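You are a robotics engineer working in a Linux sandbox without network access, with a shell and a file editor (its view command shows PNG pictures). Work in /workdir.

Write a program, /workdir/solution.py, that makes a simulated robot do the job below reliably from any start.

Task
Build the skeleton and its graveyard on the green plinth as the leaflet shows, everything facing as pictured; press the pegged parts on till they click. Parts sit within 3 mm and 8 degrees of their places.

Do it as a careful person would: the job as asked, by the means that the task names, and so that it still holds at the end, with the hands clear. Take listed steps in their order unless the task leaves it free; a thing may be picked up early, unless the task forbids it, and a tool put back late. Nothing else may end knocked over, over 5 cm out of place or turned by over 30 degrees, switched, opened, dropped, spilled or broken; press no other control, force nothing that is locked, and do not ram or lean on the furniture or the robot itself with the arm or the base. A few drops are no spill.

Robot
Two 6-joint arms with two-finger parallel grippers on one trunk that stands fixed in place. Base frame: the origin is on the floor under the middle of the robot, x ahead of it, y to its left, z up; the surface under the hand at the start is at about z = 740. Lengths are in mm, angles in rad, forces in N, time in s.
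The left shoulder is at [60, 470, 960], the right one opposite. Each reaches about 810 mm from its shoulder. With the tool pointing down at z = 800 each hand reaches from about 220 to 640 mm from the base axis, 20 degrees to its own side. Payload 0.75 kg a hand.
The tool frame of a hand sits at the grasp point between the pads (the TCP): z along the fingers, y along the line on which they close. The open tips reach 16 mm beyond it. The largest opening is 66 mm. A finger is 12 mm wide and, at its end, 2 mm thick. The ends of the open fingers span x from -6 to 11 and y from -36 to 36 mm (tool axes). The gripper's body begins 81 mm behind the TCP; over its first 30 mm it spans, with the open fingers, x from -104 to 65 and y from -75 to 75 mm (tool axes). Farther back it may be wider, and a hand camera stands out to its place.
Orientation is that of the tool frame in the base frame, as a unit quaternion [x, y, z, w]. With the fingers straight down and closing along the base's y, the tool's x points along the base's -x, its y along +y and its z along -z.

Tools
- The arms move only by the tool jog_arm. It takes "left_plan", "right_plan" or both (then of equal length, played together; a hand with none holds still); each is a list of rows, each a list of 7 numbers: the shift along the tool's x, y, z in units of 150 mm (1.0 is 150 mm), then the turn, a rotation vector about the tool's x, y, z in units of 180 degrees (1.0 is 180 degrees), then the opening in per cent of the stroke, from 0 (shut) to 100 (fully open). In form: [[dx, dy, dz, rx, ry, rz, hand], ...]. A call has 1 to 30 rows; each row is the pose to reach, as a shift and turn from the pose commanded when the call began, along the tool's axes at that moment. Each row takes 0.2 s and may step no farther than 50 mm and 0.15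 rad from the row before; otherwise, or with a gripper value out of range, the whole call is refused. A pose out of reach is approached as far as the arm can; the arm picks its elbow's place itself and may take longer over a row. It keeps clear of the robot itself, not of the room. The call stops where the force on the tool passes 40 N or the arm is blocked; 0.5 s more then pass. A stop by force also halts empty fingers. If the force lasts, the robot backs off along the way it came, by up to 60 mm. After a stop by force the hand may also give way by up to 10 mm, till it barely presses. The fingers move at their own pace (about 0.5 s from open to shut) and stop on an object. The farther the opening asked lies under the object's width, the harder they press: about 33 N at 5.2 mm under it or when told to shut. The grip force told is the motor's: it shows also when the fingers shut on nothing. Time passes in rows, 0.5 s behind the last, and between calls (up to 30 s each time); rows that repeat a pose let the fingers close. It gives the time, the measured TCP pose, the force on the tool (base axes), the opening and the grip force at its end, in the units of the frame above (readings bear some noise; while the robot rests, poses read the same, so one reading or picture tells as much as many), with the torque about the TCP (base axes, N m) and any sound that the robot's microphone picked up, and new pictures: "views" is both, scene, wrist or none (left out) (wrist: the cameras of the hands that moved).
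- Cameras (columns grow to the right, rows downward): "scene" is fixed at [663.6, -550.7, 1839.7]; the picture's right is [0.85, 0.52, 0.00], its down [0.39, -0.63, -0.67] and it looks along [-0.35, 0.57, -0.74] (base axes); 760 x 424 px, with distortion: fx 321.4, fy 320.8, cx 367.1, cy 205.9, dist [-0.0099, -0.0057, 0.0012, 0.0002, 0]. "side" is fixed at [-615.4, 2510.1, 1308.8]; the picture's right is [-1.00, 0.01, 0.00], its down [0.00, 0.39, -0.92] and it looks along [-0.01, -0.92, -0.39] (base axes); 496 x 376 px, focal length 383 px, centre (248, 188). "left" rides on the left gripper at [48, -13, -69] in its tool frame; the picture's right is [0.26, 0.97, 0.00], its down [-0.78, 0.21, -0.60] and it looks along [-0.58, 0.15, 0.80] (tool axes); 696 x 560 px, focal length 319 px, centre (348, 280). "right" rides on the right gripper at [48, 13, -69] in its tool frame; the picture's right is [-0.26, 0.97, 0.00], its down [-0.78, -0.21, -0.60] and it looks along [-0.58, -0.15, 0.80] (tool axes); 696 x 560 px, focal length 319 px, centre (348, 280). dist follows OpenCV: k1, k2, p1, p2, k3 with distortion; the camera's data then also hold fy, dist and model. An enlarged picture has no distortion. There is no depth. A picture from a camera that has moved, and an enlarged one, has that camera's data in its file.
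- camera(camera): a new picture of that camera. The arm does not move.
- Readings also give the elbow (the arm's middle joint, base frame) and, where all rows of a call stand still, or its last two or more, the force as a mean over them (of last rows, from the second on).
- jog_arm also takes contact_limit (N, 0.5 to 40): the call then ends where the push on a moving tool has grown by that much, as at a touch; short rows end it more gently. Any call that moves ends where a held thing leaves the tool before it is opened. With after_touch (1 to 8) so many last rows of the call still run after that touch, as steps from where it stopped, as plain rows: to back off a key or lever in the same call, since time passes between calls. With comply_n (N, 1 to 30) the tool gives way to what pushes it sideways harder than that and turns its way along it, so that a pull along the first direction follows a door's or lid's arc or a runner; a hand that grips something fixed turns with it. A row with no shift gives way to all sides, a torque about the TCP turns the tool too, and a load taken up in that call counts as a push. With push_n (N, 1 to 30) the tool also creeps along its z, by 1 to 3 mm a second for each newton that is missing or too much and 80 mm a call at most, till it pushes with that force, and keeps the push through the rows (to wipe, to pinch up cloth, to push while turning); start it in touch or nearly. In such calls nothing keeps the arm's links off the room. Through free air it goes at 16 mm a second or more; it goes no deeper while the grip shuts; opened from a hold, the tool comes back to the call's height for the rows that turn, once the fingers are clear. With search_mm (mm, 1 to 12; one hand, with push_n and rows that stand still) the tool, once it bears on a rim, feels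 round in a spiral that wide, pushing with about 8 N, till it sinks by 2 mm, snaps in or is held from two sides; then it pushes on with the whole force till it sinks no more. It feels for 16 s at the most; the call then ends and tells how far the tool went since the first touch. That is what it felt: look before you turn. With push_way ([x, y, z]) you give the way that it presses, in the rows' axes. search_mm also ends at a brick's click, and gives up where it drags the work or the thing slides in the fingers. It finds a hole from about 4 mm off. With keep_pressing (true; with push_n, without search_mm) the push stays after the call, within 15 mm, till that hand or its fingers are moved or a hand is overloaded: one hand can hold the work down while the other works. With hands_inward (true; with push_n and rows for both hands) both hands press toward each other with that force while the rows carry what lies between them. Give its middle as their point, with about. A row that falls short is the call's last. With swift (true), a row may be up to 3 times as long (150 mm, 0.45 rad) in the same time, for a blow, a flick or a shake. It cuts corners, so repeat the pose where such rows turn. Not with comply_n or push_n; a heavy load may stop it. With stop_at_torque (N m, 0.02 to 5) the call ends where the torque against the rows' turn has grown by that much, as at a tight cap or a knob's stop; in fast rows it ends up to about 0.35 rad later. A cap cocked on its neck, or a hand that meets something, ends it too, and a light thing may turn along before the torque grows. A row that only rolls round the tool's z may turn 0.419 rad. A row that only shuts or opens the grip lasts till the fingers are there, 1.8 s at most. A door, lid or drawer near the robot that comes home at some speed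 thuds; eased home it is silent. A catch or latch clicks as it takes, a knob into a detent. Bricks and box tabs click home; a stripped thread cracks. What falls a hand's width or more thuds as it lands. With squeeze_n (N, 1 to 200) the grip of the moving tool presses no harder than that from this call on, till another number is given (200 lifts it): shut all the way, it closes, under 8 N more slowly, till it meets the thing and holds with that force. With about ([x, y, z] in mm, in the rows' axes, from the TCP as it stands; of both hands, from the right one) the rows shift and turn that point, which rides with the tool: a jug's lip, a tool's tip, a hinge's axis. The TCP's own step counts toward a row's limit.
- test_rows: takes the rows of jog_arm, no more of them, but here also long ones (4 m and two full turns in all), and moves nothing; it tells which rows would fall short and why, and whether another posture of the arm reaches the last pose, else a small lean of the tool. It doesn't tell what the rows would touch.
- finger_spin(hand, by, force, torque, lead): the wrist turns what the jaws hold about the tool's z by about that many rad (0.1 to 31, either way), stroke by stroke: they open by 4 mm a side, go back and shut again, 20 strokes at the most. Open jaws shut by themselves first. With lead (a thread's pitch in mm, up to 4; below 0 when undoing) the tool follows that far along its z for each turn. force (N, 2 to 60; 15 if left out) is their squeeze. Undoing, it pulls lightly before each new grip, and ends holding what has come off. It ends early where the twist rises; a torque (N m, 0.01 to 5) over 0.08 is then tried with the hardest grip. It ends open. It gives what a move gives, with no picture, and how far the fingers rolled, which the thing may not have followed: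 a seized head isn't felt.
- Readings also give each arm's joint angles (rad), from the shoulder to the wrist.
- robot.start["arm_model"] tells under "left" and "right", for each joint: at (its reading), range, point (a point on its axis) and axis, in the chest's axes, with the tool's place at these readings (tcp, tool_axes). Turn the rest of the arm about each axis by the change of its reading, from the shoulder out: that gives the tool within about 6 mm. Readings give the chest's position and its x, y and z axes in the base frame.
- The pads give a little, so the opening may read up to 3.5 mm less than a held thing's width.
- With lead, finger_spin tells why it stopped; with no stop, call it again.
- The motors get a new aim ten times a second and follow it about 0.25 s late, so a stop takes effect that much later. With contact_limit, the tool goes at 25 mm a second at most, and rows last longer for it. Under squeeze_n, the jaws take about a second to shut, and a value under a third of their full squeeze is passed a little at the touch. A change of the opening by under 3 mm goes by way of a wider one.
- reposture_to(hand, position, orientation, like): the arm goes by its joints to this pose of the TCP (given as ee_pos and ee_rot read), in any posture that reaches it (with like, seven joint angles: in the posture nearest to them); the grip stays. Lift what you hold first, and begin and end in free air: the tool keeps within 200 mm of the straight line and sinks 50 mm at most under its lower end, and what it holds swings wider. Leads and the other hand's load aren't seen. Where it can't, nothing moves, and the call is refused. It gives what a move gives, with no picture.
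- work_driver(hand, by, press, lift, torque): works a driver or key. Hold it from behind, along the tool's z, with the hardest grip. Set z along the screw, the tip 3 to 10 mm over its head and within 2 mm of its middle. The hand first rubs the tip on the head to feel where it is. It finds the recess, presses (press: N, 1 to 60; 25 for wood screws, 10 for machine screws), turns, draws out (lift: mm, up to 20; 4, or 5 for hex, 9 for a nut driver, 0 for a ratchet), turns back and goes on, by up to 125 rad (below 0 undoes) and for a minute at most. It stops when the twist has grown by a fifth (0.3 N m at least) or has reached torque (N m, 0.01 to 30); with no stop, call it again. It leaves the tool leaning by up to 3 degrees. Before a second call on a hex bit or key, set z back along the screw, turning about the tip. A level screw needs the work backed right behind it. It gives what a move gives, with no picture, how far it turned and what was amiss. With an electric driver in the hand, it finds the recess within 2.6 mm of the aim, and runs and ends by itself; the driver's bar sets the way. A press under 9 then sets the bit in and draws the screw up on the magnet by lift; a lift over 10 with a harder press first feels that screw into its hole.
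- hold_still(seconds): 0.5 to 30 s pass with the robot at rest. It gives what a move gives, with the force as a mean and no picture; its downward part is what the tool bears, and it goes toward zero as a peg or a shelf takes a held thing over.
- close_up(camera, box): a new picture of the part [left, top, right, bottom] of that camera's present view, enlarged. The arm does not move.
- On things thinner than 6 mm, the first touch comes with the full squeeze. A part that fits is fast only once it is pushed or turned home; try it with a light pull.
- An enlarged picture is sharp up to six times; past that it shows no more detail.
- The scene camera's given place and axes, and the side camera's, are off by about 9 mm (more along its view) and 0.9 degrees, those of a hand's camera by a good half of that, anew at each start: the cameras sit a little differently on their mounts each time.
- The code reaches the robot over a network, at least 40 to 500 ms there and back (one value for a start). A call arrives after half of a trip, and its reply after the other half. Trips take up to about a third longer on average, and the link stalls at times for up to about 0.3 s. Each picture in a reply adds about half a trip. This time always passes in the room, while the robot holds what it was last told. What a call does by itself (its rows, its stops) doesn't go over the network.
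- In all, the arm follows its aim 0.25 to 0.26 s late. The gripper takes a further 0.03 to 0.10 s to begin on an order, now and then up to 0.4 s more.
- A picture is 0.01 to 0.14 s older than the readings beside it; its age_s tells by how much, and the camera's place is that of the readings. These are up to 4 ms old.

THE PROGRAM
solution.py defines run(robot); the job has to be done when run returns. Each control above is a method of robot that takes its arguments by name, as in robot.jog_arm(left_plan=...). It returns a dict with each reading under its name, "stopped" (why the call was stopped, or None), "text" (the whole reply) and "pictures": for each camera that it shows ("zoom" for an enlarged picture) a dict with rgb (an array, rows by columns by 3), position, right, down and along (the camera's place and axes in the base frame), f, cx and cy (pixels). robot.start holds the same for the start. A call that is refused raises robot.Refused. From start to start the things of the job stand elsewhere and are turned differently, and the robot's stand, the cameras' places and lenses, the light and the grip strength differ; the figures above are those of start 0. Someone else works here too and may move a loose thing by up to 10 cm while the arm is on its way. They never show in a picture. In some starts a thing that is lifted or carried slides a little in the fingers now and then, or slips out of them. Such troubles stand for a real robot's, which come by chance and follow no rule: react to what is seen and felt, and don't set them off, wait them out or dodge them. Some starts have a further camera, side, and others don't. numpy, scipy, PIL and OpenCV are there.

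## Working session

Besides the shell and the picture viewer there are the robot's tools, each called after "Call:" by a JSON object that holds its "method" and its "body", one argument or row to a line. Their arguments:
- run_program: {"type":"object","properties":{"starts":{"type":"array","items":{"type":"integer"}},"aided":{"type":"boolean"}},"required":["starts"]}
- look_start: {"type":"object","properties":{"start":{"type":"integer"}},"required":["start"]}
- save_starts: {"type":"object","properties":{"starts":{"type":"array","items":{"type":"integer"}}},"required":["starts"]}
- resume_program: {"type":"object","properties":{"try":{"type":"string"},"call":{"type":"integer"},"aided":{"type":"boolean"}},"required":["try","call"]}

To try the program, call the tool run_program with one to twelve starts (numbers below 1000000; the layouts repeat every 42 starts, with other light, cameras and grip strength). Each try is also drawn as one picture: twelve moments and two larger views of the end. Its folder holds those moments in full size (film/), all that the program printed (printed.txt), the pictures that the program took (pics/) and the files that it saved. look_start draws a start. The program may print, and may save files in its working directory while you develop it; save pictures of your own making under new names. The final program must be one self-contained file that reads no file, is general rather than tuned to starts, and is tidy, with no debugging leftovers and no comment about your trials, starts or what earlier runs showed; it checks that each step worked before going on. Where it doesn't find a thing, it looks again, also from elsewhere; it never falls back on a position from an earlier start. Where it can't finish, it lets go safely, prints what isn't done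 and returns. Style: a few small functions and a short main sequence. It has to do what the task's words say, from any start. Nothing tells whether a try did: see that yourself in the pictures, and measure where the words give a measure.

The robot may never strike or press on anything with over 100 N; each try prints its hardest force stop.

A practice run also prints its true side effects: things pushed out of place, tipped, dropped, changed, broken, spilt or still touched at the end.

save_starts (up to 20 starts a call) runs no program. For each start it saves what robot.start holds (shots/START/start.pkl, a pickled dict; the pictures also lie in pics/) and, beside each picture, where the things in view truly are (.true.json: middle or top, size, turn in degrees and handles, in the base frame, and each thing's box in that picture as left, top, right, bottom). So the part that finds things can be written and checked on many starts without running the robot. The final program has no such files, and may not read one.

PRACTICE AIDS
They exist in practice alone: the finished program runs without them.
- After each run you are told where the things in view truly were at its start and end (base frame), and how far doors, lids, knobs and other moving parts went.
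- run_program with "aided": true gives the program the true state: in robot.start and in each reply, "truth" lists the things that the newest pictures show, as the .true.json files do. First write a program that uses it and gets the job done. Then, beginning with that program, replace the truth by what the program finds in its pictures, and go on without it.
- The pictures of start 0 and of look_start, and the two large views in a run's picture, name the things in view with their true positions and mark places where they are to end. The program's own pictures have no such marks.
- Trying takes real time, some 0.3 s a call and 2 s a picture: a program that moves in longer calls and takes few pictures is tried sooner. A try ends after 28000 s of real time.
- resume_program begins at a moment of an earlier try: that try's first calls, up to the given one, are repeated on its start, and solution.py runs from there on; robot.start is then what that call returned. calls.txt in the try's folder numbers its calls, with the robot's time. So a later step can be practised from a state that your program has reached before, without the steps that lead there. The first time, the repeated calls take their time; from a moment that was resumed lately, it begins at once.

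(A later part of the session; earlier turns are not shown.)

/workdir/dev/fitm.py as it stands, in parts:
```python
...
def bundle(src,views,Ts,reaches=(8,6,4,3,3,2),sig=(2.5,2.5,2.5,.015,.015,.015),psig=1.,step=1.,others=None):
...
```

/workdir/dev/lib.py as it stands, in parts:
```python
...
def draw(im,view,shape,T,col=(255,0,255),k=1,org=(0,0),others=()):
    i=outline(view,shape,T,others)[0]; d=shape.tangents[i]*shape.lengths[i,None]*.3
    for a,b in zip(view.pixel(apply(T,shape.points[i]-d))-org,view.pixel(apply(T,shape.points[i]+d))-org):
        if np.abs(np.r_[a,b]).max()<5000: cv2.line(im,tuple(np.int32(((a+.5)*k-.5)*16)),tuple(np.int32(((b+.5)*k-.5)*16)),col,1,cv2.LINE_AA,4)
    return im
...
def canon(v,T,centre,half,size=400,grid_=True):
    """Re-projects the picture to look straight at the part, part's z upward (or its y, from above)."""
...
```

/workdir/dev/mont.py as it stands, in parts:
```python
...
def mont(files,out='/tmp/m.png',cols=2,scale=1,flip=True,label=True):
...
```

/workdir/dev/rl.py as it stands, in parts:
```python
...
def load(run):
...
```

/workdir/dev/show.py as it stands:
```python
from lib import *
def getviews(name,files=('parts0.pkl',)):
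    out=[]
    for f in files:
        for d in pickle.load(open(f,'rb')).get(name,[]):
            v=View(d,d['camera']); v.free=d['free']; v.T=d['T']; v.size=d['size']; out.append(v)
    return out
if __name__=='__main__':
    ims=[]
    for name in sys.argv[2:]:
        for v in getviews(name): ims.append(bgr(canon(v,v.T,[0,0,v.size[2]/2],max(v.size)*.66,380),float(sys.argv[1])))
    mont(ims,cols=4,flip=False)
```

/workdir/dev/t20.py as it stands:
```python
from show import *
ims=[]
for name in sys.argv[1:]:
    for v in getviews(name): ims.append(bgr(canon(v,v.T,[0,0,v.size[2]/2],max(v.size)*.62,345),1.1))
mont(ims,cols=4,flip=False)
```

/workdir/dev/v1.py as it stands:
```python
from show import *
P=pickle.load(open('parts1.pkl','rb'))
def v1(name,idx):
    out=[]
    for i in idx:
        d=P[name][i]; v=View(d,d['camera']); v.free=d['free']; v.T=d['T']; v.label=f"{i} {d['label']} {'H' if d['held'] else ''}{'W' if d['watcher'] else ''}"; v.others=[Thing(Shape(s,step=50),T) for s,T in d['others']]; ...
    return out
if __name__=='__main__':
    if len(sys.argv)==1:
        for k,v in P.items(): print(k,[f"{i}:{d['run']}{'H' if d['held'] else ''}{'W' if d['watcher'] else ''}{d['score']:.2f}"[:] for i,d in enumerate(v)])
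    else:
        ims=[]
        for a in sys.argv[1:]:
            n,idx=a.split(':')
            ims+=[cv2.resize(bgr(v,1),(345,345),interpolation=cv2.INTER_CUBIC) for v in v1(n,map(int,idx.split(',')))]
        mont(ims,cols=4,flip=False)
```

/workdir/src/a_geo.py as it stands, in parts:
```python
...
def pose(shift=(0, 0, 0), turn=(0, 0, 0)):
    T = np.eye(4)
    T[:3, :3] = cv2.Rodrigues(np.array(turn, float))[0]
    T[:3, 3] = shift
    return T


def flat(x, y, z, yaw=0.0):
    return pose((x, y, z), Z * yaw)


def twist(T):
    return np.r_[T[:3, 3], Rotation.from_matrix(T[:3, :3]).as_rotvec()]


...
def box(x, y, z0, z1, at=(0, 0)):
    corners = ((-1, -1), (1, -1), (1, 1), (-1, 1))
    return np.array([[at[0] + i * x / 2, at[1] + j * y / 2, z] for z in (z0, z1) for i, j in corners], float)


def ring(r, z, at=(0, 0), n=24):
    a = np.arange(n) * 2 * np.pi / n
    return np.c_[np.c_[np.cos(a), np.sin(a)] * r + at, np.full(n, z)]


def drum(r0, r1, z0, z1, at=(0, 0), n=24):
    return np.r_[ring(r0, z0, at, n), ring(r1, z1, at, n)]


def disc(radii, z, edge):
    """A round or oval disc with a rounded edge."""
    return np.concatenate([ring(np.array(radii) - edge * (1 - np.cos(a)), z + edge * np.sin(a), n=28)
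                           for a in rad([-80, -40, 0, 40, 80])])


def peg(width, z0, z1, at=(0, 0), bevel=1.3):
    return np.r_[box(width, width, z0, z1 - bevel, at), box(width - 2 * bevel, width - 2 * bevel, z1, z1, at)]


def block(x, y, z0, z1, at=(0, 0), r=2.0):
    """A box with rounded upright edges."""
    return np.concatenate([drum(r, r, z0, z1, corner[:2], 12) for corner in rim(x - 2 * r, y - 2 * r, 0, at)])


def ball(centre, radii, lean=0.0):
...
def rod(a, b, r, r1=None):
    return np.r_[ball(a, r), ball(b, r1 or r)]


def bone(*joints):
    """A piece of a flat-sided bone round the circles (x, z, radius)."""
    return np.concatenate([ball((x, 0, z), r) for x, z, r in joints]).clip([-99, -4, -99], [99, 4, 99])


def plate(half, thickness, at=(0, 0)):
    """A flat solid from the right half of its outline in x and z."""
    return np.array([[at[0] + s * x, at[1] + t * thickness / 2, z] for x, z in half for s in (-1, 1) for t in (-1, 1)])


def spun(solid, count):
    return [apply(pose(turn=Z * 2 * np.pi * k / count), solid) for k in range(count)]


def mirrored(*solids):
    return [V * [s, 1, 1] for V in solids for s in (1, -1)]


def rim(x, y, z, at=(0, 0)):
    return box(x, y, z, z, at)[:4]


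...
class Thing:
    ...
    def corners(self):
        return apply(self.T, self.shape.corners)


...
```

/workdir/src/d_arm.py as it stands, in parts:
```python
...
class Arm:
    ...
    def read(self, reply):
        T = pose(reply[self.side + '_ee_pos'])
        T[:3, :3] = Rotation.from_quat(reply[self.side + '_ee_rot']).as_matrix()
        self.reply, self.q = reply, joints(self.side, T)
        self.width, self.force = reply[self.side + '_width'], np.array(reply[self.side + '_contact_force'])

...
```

View /tmp/m.png

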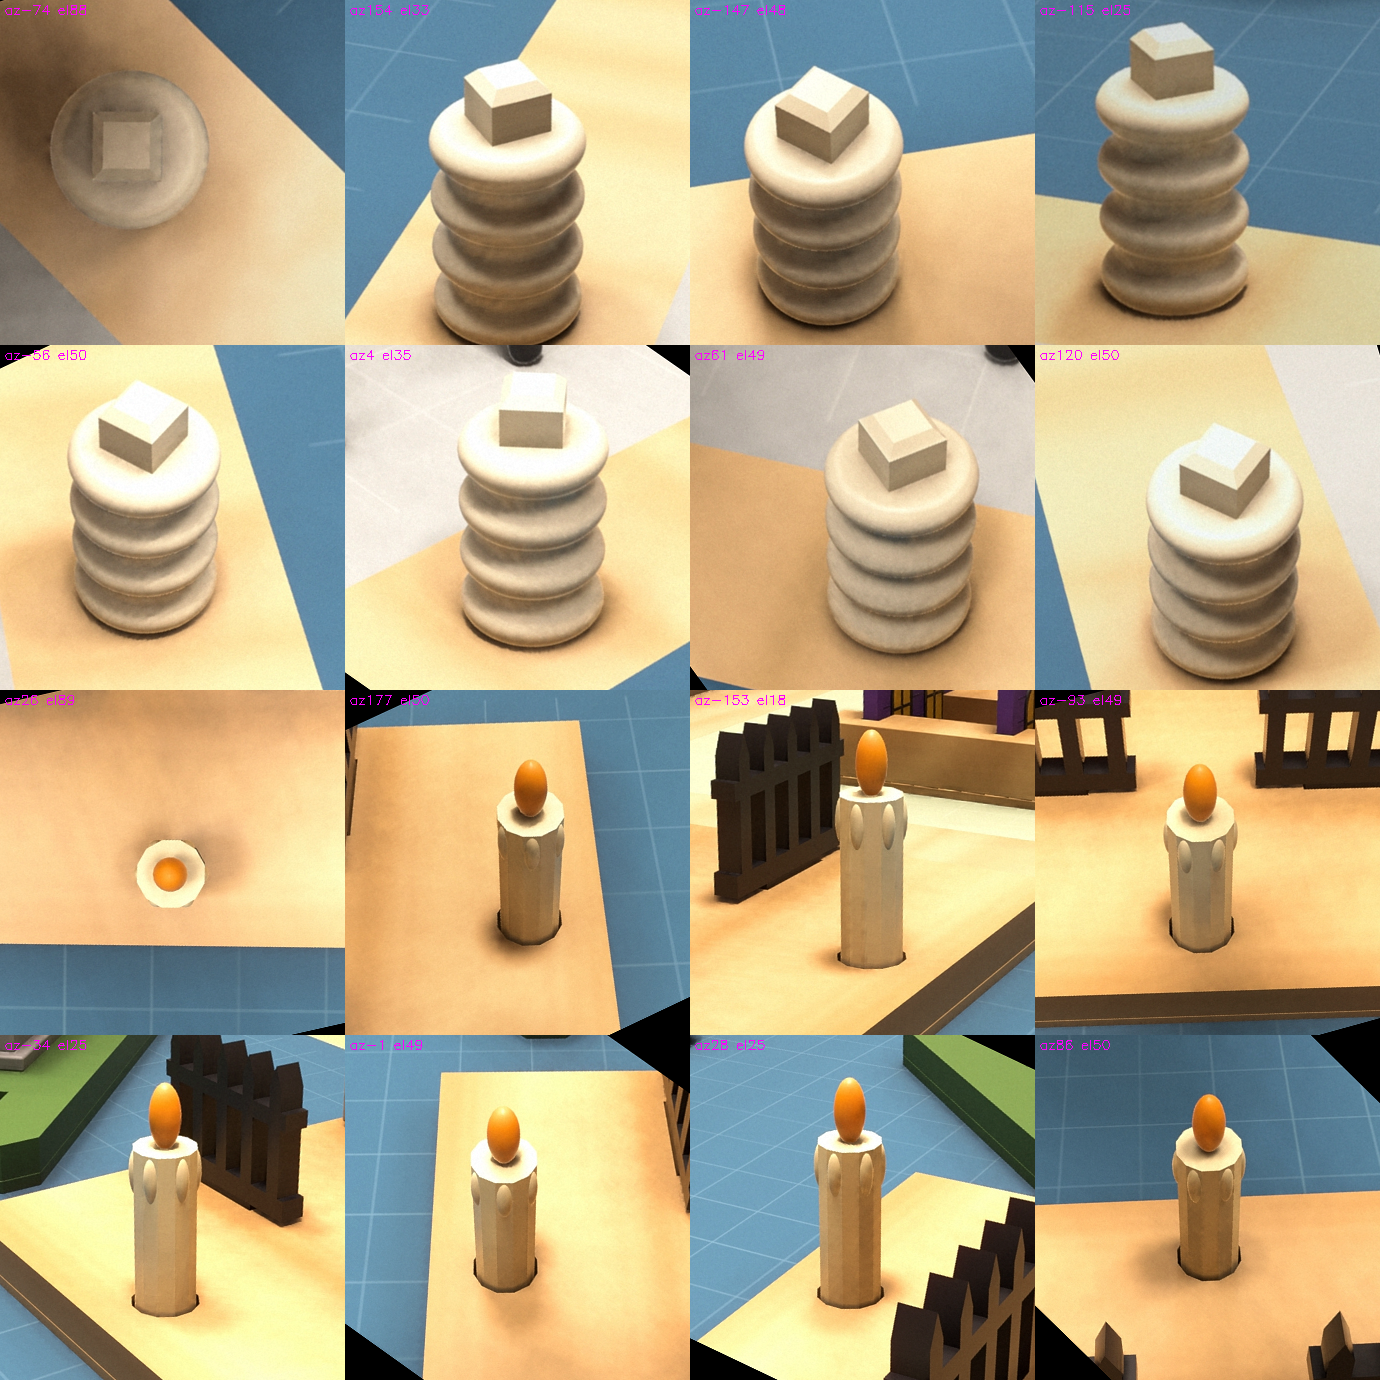

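```bash
cd /workdir/dev; rm -f /tmp/m.png; python t20.py 'grinning skull' 'ribcage'
```

```text
(no output)
```

View /tmp/m.png

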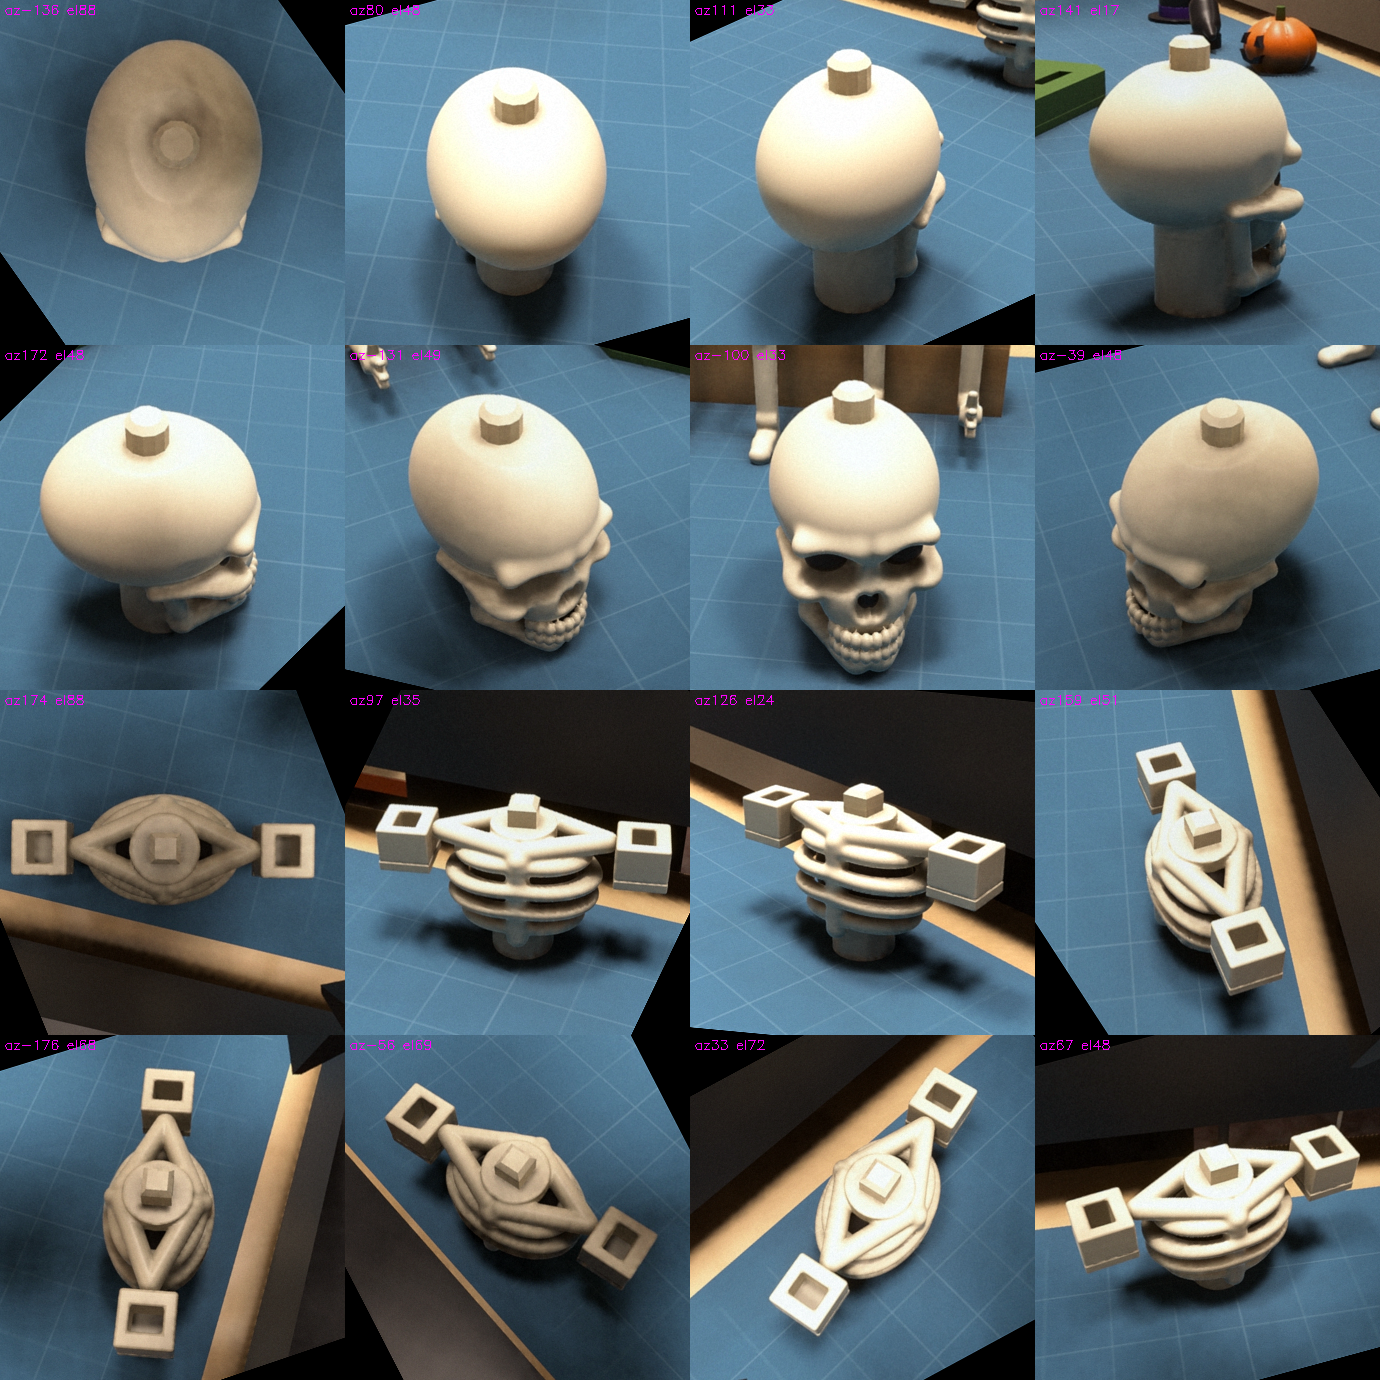

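```bash
cd /workdir/dev; rm -f /tmp/m.png; python v1.py arm:0,1,3,11,15,17 leg:0,1,3,6 skull:0,1 ribcage:0,19 backbone:0,1
```

```text
(no output)
```

View /tmp/m.png

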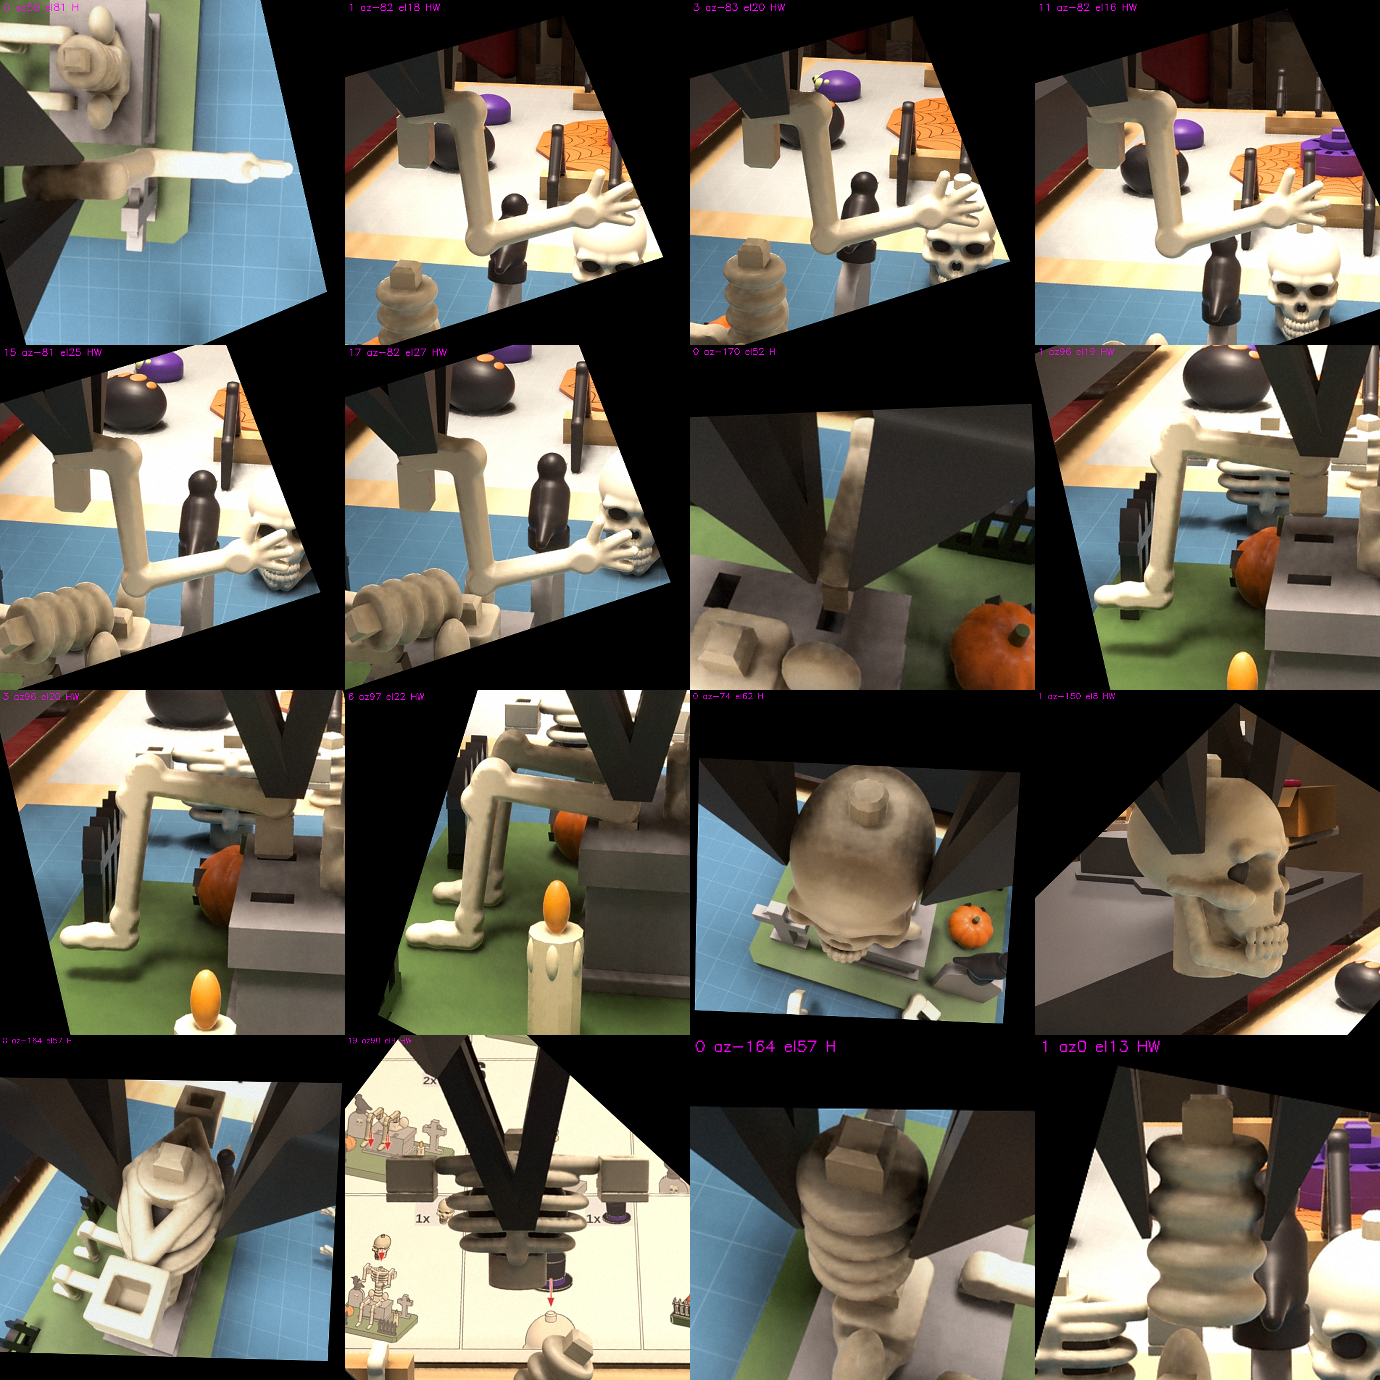

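```bash
cd /workdir/dev; cat > fit2.py <<'E'
from fitm import *
from v1 import v1
def both(name,long,src,origin,use0=None,use1=(),show=(0,1,2,3),k=5.5,shift=np.eye(4),gamma=1,**kw):
    raw=getviews(long); raw=[v for i,v in enumerate(raw) if use0 is None or i in use0]
    views=[];Ts=[];oth=[]
    if raw:
        half=max(raw[0].size)*.62+6; size=int(2*half*k)
        views=[canon(v,v.T,[0,0,v.size[2]/2],half,size) for v in raw]; Ts=[v.T@origin for v in raw]; oth=[[] for v in raw]
    for v in v1(name,use1): views.append(v); Ts.append(v.T@shift); oth.append(v.others)
    for v in views: v.free[:4]=v.free[-4:]=v.free[:,:4]=v.free[:,-4:]=0
    out,sh,Tn,sc=bundle(src,views,Ts,others=oth,**kw)
    print(name,np.array(sc),'\n',out,'\n offset',np.mean([twist(inv(a)@T) for a,T in zip(Ts,Tn)],0)*[1,1,1,57,57,57],'bbox',sh.corners.min(0),sh.corners.max(0))
    return [draw(cv2.resize(bgr(views[i],gamma),(380,380),interpolation=cv2.INTER_CUBIC),views[i],sh,Tn[i],k=380/views[i].rgb.shape[0],others=oth[i]) for i in show]
def tab(x,y,depth,z=0,bevel=1.0): return np.r_[box(x,y,bevel-depth,z),rim(x-2*bevel,y-2*bevel,-depth)]
E
cat > f4.py <<'E'
from fit2 import *
ims=[]
ims+=both('backbone','backbone',"[*[ball((0,0,~3.7+k*~7.5),(~r=10,~r,~3.5)) for k in range(4)],peg(~8,28,36,bevel=~1.5),drum(~c=7,~c,0,~29)]",flat(0,0,0),use1=(0,1,3,8,12),show=(1,3,9,11))
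ims+=both('candle','toy candle',"[drum(~r=5.9,~r,-9,~32),ball((0,0,~38.5),(~f=2.9,~f,~6.5))]",flat(0,0,9),use1=(0,),show=(1,2,4,8),others0=None) if 0 else []
ims+=both('arm','arm bone',"[bone((0,~6,~5.3)),bone((2,~5.9,~4.1),(~12,~4.9,~4)),bone((~12.9,~4.2,~4.6)),bone((~13,3,~3.4),(~15.9,-30,~3.2)),bone((~15.5,~-30.3,~4)),bone((16,~-29.9,~3.6),(42,~-21.5,~2.9)),bone((~42,~-21.3,~4.1)),tab(~8,~5.5,~10,1,~1),*[bone((43.5,-20.5,~g=1.5),(x,z,~g)) for x,z in ((~45.4,~-11.2),(~52.3,~-14),(~54.2,~-18.5),(~53.1,~-22.9))]]",flat(-24,0,36.5)@pose(turn=Y*rad(4)),use1=(1,3,5,11,13,15,17),show=(1,8,11,13),psig=1.5)
ims+=both('leg','leg bone',"[bone((0,~5.8,~5.3)),bone((2,~5.9,~4.2),(34,~9,~3.9)),bone((~34.3,~9.6,~5.3)),bone((~38,~4.6,~4.4)),bone((~36.2,4,~3.8),(~40.3,-30,~3.3)),bone((~40.5,~-29.7,~4.2)),bone((~40.7,~-35.6,~4.3),(~55.4,~-36.6,~3.5)),tab(~9.4,~5.4,~9,1,~1)]",flat(-26.7,0,40),use1=(0,1,2,3,4,6,7),show=(1,9,11,13),psig=1.5)
mont(ims,cols=4,flip=False)
E
rm -f /tmp/m.png; time python f4.py; python - <<'E'
import json
t=json.load(open('/workdir/shots/0/pics/000_scene.true.json'))
t=t['things'] if isinstance(t,dict) else t
for x in t: print(x['name'],x['centre'],x['size'],x['foot_top_z'],x['yaw'])
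E
```

```text
backbone [0.69 0.57 0.61 0.45 0.6  0.52 0.61 0.57 0.75 0.5  0.51 0.44 0.44] 
 [*[ball((0,0,~3.6+k*~7.6),(~r=9.8,~r,~4.1)) for k in range(4)],peg(~8.1,28,36,bevel=~1.4),drum(~c=6.9,~c,0,~29.0)] 
 offset [-2.62  1.22 -0.51  0.23 -0.01 -0.13] bbox [-9.83 -9.86 -0.53] [ 9.93  9.92 36.  ]
graveyard plinth [421.0, -101.0, 771.0] [190.0, 130.0, 62.0] [740.0, 802.0] -135.0
gravestone [486.0, -260.0, 776.0] [38.0, 8.0, 67.0] [743.0, 810.0] -90.0
grave cross [486.0, -336.0, 779.0] [38.0, 8.0, 72.0] [743.0, 815.0] -90.0
picket fence [431.0, -260.0, 766.0] [48.0, 6.0, 46.0] [743.0, 789.0] -90.0
picket fence [431.0, -336.0, 766.0] [48.0, 6.0, 46.0] [743.0, 789.0] -90.0
toy candle [388.0, -298.0, 770.0] [12.0, 12.0, 54.0] [743.0, 797.0] -90.0
leg bone [464.0, 169.0, 767.0] [64.0, 8.0, 54.0] [740.0, 794.0] 180.0
arm bone [465.0, 93.0, 768.0] [60.0, 8.0, 44.0] [744.0, 792.0] 180.0
leg bone [464.0, 131.0, 767.0] [64.0, 8.0, 54.0] [740.0, 794.0] 180.0
arm bone [465.0, 55.0, 768.0] [60.0, 8.0, 44.0] [744.0, 792.0] 180.0
grinning pumpkin [220.0, -148.0, 755.0] [34.0, 34.0, 29.0] [740.0, 769.0] 99.0
raven [233.0, -206.0, 757.0] [32.0, 16.0, 35.0] [740.0, 775.0] 78.0
pelvis [472.0, 232.0, 753.0] [53.0, 19.0, 27.0] [740.0, 767.0] 179.0
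backbone [335.0, 226.0, 758.0] [20.0, 20.0, 36.0] [740.0, 776.0] -136.0
ribcage [212.0, 63.0, 765.0] [83.0, 33.0, 51.0] [740.0, 791.0] -77.0
grinning skull [354.0, 86.0, 773.0] [40.0, 52.0, 66.0] [740.0, 806.0] -74.0Traceback (most recent call last):
  File "/workdir/dev/f4.py", line 5, in <module>
    ims+=both('arm','arm bone',"[bone((0,~6,~5.3)),bone((2,~5.9,~4.1),(~12,~4.9,~4)),bone((~12.9,~4.2,~4.6)),bone((~13,3,~3.4),(~15.9,-30,~3.2)),bone((~15.5,~-30.3,~4)),bone((16,~-29.9,~3.6),(42,~-21.5,~2.9)),bone((~42,~-21.3,~4.1)),tab(~8,~5.5,~10,1,~1),*[bone((43.5,-20.5,~g=1.5),(x,z,~g)) for x,z in ((~45.4,~-11.2),(~52.3,~-14),(~54.2,~-18.5),(~53.1,~-22.9))]]",flat(-24,0,36.5)@pose(turn=Y*rad(4)),use1=(1,3,5,11,13,15,17),show=(1,8,11,13),psig=1.5)
         ~~~~^^^^^^^^^^^^^^^^^^^^^^^^^^^^^^^^^^^^^^^^^^^^^^^^^^^^^^^^^^^^^^^^^^^^^^^^^^^^^^^^^^^^^^^^^^^^^^^^^^^^^^^^^^^^^^^^^^^^^^^^^^^^^^^^^^^^^^^^^^^^^^^^^^^^^^^^^^^^^^^^^^^^^^^^^^^^^^^^^^^^^^^^^^^^^^^^^^^^^^^^^^^^^^^^^^^^^^^^^^^^^^^^^^^^^^^^^^^^^^^^^^^^^^^^^^^^^^^^^^^^^^^^^^^^^^^^^^^^^^^^^^^^^^^^^^^^^^^^^^^^^^^^^^^^^^^^^^^^^^^^^^^^^^^^^^^^^^^^^^^^^^^^^^^^^^^^^^^^^^^^^^^^^^^^^^^^^^^^^^^^^^^^^^^^^^^^^^^^^^^^^^^^^^^^^^^^^^^^^^^^^^^^^^^^^^^^^^^^^^^^^
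  File "/workdir/dev/fit2.py", line 11, in both
    out,sh,Tn,sc=bundle(src,views,Ts,others=oth,**kw)
                 ~~~~~~^^^^^^^^^^^^^^^^^^^^^^^^^^^^^^
  File "/workdir/dev/fitm.py", line 19, in bundle
    m=build(code,p); sh=Shape(*m,step=step); V0=verts(m)
  File "/workdir/dev/fitm.py", line 14, in build
    m=eval('('+code+')',{**globals(),'p':p}); return m if isinstance(m,tuple) else (m,[])
  File "<string>", line 1, in <module>
NameError: name 'tab' is not defined. Did you mean: 'TAB'?

real	0m2.536s
user	0m2.881s
sys	0m0.408s
```

View /tmp/m.png

```text
The path /tmp/m.png does not exist. Please provide a valid path.
```

```bash
cd /workdir/dev; python - <<'E'
import re
p='/workdir/src/a_geo.py'; s=open(p).read()
s=s.replace('''def block(x, y''','''def tab(x, y, depth):
    return np.r_[box(x, y, 1 - depth, 1), rim(x - 2, y - 2, -depth)]


def block(x, y''')
open(p,'w').write(s)
E
sed -i '/^def tab/d' fit2.py; sed -i 's/tab(~8,~5.5,~10,1,~1)/tab(~8,~5.5,~10)/; s/tab(~9.4,~5.4,~9,1,~1)/tab(~9.4,~5.4,~9)/' f4.py; rm -f /tmp/m.png; time python f4.py
```

```text
backbone [0.69 0.57 0.61 0.45 0.6  0.52 0.61 0.57 0.75 0.5  0.51 0.44 0.44] 
 [*[ball((0,0,~3.6+k*~7.6),(~r=9.8,~r,~4.1)) for k in range(4)],peg(~8.1,28,36,bevel=~1.4),drum(~c=6.9,~c,0,~29.0)] 
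 offset [-2.62  1.22 -0.51  0.23 -0.01 -0.13] bbox [-9.83 -9.86 -0.53] [ 9.93  9.92 36.  ]
arm [0.57 0.35 0.35 0.57 0.48 0.47 0.44 0.48 0.68 0.72 0.68 0.65 0.67 0.73 0.71] 
 [bone((0,~5.9,~5.4)),bone((2,~5.8,~4.4),(~11.9,~4.3,~4.3)),bone((~13.0,~3.9,~5.0)),bone((~12.9,3,~3.8),(~16.6,-30,~3.2)),bone((~16.3,~-30.0,~4.4)),bone((16,~-29.9,~3.6),(42,~-21.4,~2.8)),bone((~42.6,~-21.1,~4.3)),tab(~8.0,~5.7,~10.7),*[bone((43.5,-20.5,~g=1.5),(x,z,~g)) for x,z in ((~46.0,~-11.4),(~52.8,~-14.3),(~54.7,~-18.7),(~53.8,~-23.1))]] 
 offset [-1.46  0.02  0.31  0.09  0.06 -0.25] bbox [ -5.45  -4.   -34.52] [56.23  4.   11.3 ]
leg [0.8  0.44 0.54 0.56 0.39 0.39 0.46 0.47 0.74 0.62 0.73 0.52 0.55 0.72 0.66] 
 [bone((0,~5.4,~5.5)),bone((2,~5.5,~4.4),(34,~9.0,~3.8)),bone((~34.4,~9.4,~5.3)),bone((~37.6,~4.5,~4.9)),bone((~36.3,4,~3.8),(~40.4,-30,~3.3)),bone((~40.5,~-30.1,~4.3)),bone((~41.0,~-35.7,~4.4),(~55.5,~-36.8,~3.6)),tab(~10.0,~5.8,~9.4)] 
 offset [-1.22  0.48  0.83  0.1   0.1  -0.18] bbox [ -5.58  -4.   -40.35] [59.09  4.   14.83]
real	0m5.758s
user	0m6.001s
sys	0m0.545s
```

View /tmp/m.png

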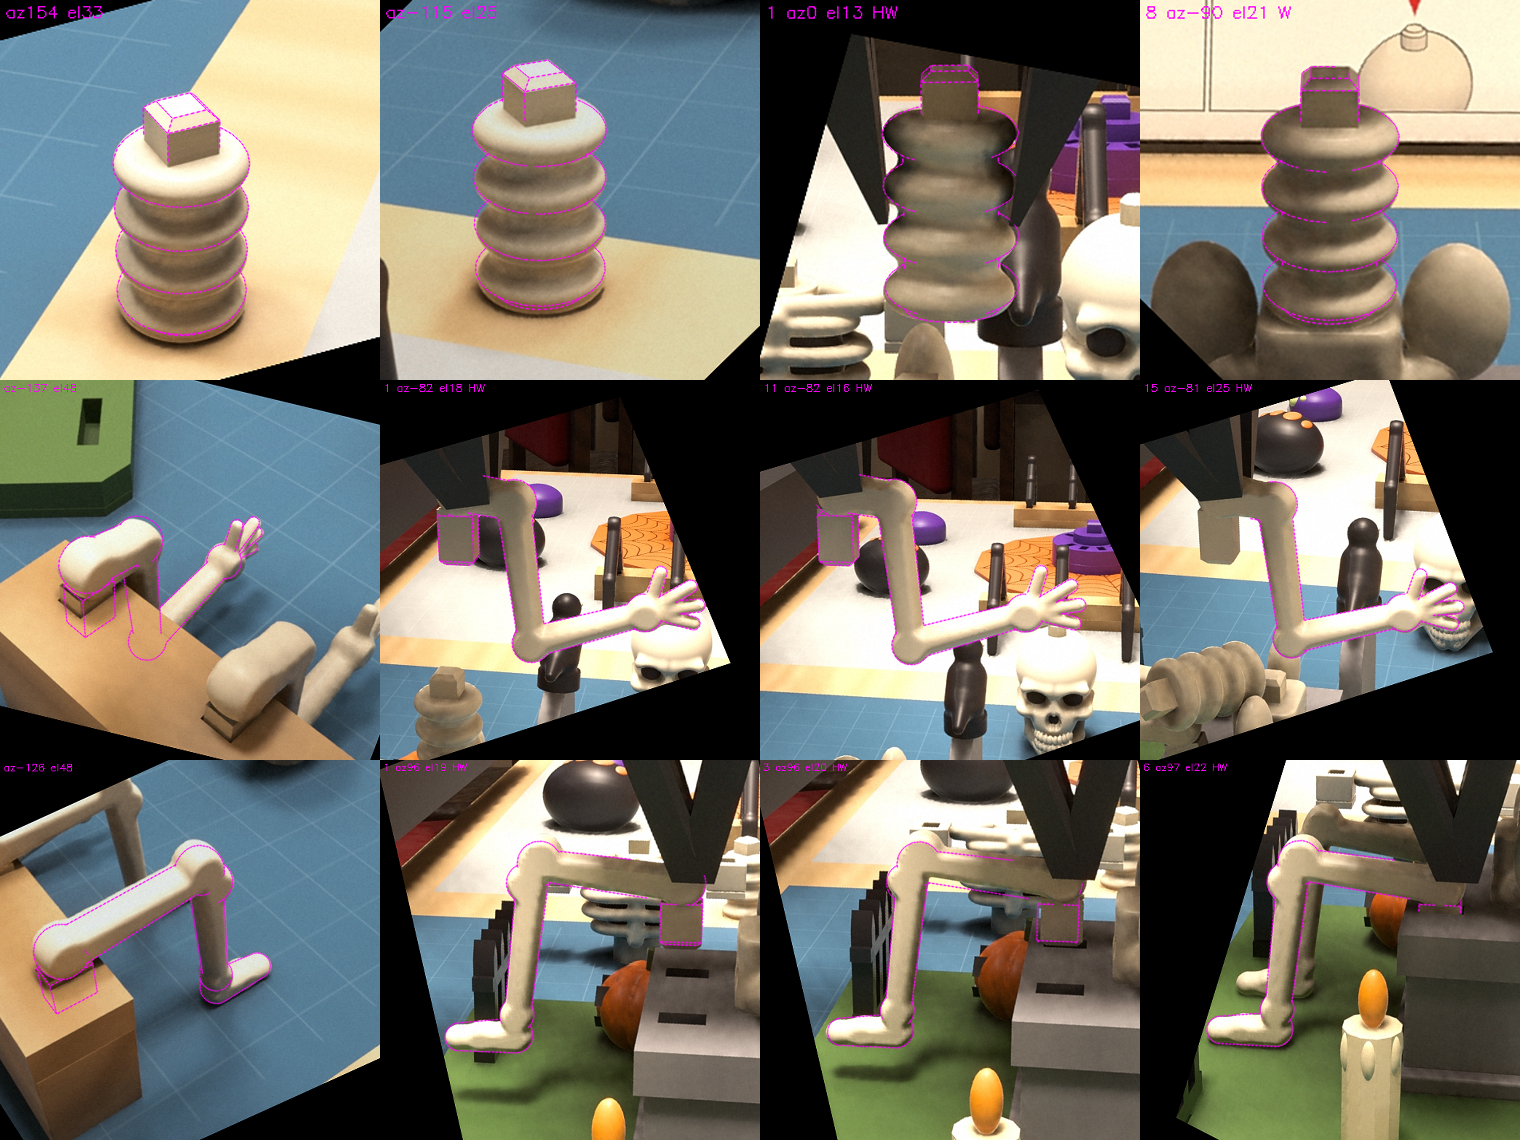

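```bash
cd /workdir/dev; cat > f5.py <<'E'
from fit2 import *
import fitm
def loop(c,a,b,n=10):
    t=np.arange(n)*2*np.pi/n
    return np.array(c)+np.outer(np.cos(t),a)+np.outer(np.sin(t),b)
fitm.loop=loop
ims=[]
ims+=both('candle','toy candle',"[drum(~r=5.9,~r,-9,~32),ball((0,0,~38.5),(~f=2.9,~f,~6.5))]",flat(0,0,9),use1=(),show=(2,4),psig=2)
ims+=both('hat','top hat',"[drum(~b=19,~b,0,~t=2),drum(~12.2,~13.4,~t,26),drum(~c=12.8,~c,~t,~7.7)]",flat(0,0,0),use0=(),use1=(0,1,2,3,5),show=(0,1),gamma=.5)
ims+=both('skull','grinning skull',"""[drum(~r=9.5,~r,0,25),ball((0,~0.4,~41),(~19.5,~24.3,~19.6)),np.r_[drum(~p=4.5,~p,59,~64.4,n=12),ring(~3.2,66,n=12)],
*mirrored(rod((~14,~-18.3,~36.5),(~2,~-22.3,~35.2),~2.7),rod((~15,~-19,~23.3),(~16,~-2,~24.2),~2.5),rod((~13,~-5.9,20),(~x=12.5,~y=-7,~z=4.5),~j=2.5),rod((~x,~y,~z),(~3,~-21.7,~3.1),~j)),
drum(~t=9,~t,~4,~14,(0,~-17)),ball((0,~-13,~24),(~15,~11,~11))]""",flat(0,2,0),use1=(0,1,2),show=(3,4,5,6,8,9),psig=1.5)
ims+=both('ribcage','ribcage',"[drum(~r=9.5,~r,0,~h=44),peg(~8,~h,51),*mirrored(box(~15,~15,~28.3,~t=41.8,(~x=34,0))),*[rod((0,s*~11,~40.3),(u*~23.9,0,~39.2),~3.1) for s in (1,-1) for u in (1,-1)],*spun(rod((0,~13.5,~12.9),(0,~12.5,~38.6),~2.8),2),disc((~19.2,~14.2),~13.8,~e=2.2),disc((~22.9,~16.3),~20.6,~e),disc((~23.4,~16.5),~28,~e),disc((~20.7,~14.7),~33.4,~e)],mirrored(rim(~6.7,~8.7,~t,(~x,0)))",flat(0,0,0),use1=(0,18,19,21,23),show=(2,10))
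ims+=both('pumpkin','grinning pumpkin',"[*spun(ball((~7.6,0,~11.3),(~9.2,~9.3,~11.2)),8),drum(~2.3,~2,22,29),*mirrored(plate([(~3.1,~13),(0.1,~18.2)],8,(~5.9,~-12.5))),plate([(~9.1,~9),(~5.7,~5.5)],8,(0,~-12.5))]",flat(0,0,0),use1=(0,1,3,9,15,17,18),show=(1,8,9,13))
mont(ims,cols=4,flip=False)
E
rm -f /tmp/m.png; time python f5.py
```

```text
candle [0.93 0.75 0.69 0.73 0.72 0.73 0.72 0.72] 
 [drum(~r=6.1,~r,-9,~31.9),ball((0,0,~38.0),(~f=2.9,~f,~6.4))] 
 offset [-0.05 -2.16  0.58 -0.07  0.04 -0.01] bbox [-6.08 -6.08 -9.  ] [ 6.08  6.08 44.45]
hat [0.78 0.77 0.77 0.76 0.78] 
 [drum(~b=18.7,~b,0,~t=2.3),drum(~12.2,~13.4,~t,26),drum(~c=12.8,~c,~t,~8.2)] 
 offset [ 0.01 -0.77  0.19 -0.   -0.64  0.04] bbox [-18.73 -18.73   0.  ] [18.73 18.73 26.  ]
skull [0.77 0.64 0.55 0.42 0.5  0.48 0.45 0.49 0.48 0.39 0.42] 
 [drum(~r=9.5,~r,0,25),ball((0,~0.3,~40.8),(~19.7,~24.5,~19.7)),np.r_[drum(~p=4.6,~p,59,~63.8,n=12),ring(~3.2,66,n=12)],
*mirrored(rod((~13.6,~-18.3,~36.7),(~2.2,~-22.4,~35.6),~2.8),rod((~15.0,~-18.9,~23.4),(~15.8,~-2.1,~23.9),~2.6),rod((~12.7,~-5.1,20),(~x=12.4,~y=-7.0,~z=4.1),~j=2.4),rod((~x,~y,~z),(~2.7,~-21.5,~3.7),~j)),
drum(~t=9.0,~t,~3.9,~14.0,(0,~-17.1)),ball((0,~-13.0,~23.9),(~14.8,~11.0,~11.1))] 
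 offset [ 0.05  1.96  0.39 -0.05 -0.09 -0.1 ] bbox [-19.71 -26.12   0.  ] [19.69 24.92 66.  ]
ribcage [0.72 0.57 0.54 0.64 0.67 0.67 0.73 0.57 0.66 0.65 0.59 0.62 0.62] 
 [drum(~r=9.5,~r,0,~h=44.0),peg(~8.1,~h,51),*mirrored(box(~14.9,~14.9,~28.3,~t=41.7,(~x=34.0,0))),*[rod((0,s*~11.0,~40.1),(u*~23.8,0,~39.2),~3.1) for s in (1,-1) for u in (1,-1)],*spun(rod((0,~12.8,~12.2),(0,~12.0,~38.3),~3.2),2),disc((~19.4,~14.0),~13.9,~e=2.0),disc((~22.8,~16.3),~20.4,~e),disc((~23.4,~16.5),~28.0,~e),disc((~20.6,~14.6),~33.1,~e)],mirrored(rim(~6.8,~8.6,~t,(~x,0))) 
 offset [-1.64  2.   -1.21 -0.06 -0.02 -0.49] bbox [-41.46 -16.52   0.  ] [41.46 16.52 51.  ]
pumpkin [0.81 0.69 0.75 0.8  0.84 0.61 0.8  0.59 0.71 0.7  0.52 0.65 0.72 0.68 0.75] 
 [*spun(ball((~7.2,0,~10.7),(~9.6,~9.5,~11.2)),8),drum(~2.3,~2.0,22,29),*mirrored(plate([(~3.3,~13.1),(0.1,~18.0)],8,(~5.2,~-12.1))),plate([(~8.9,~8.6),(~5.3,~5.2)],8,(0,~-12.2))] 
 offset [ 2.05 -0.95 -0.05 -0.09  0.02 -0.37] bbox [-16.87 -16.87  -0.58] [16.87 16.87 29.  ]
real	0m10.641s
user	0m17.695s
sys	0m0.680s
```

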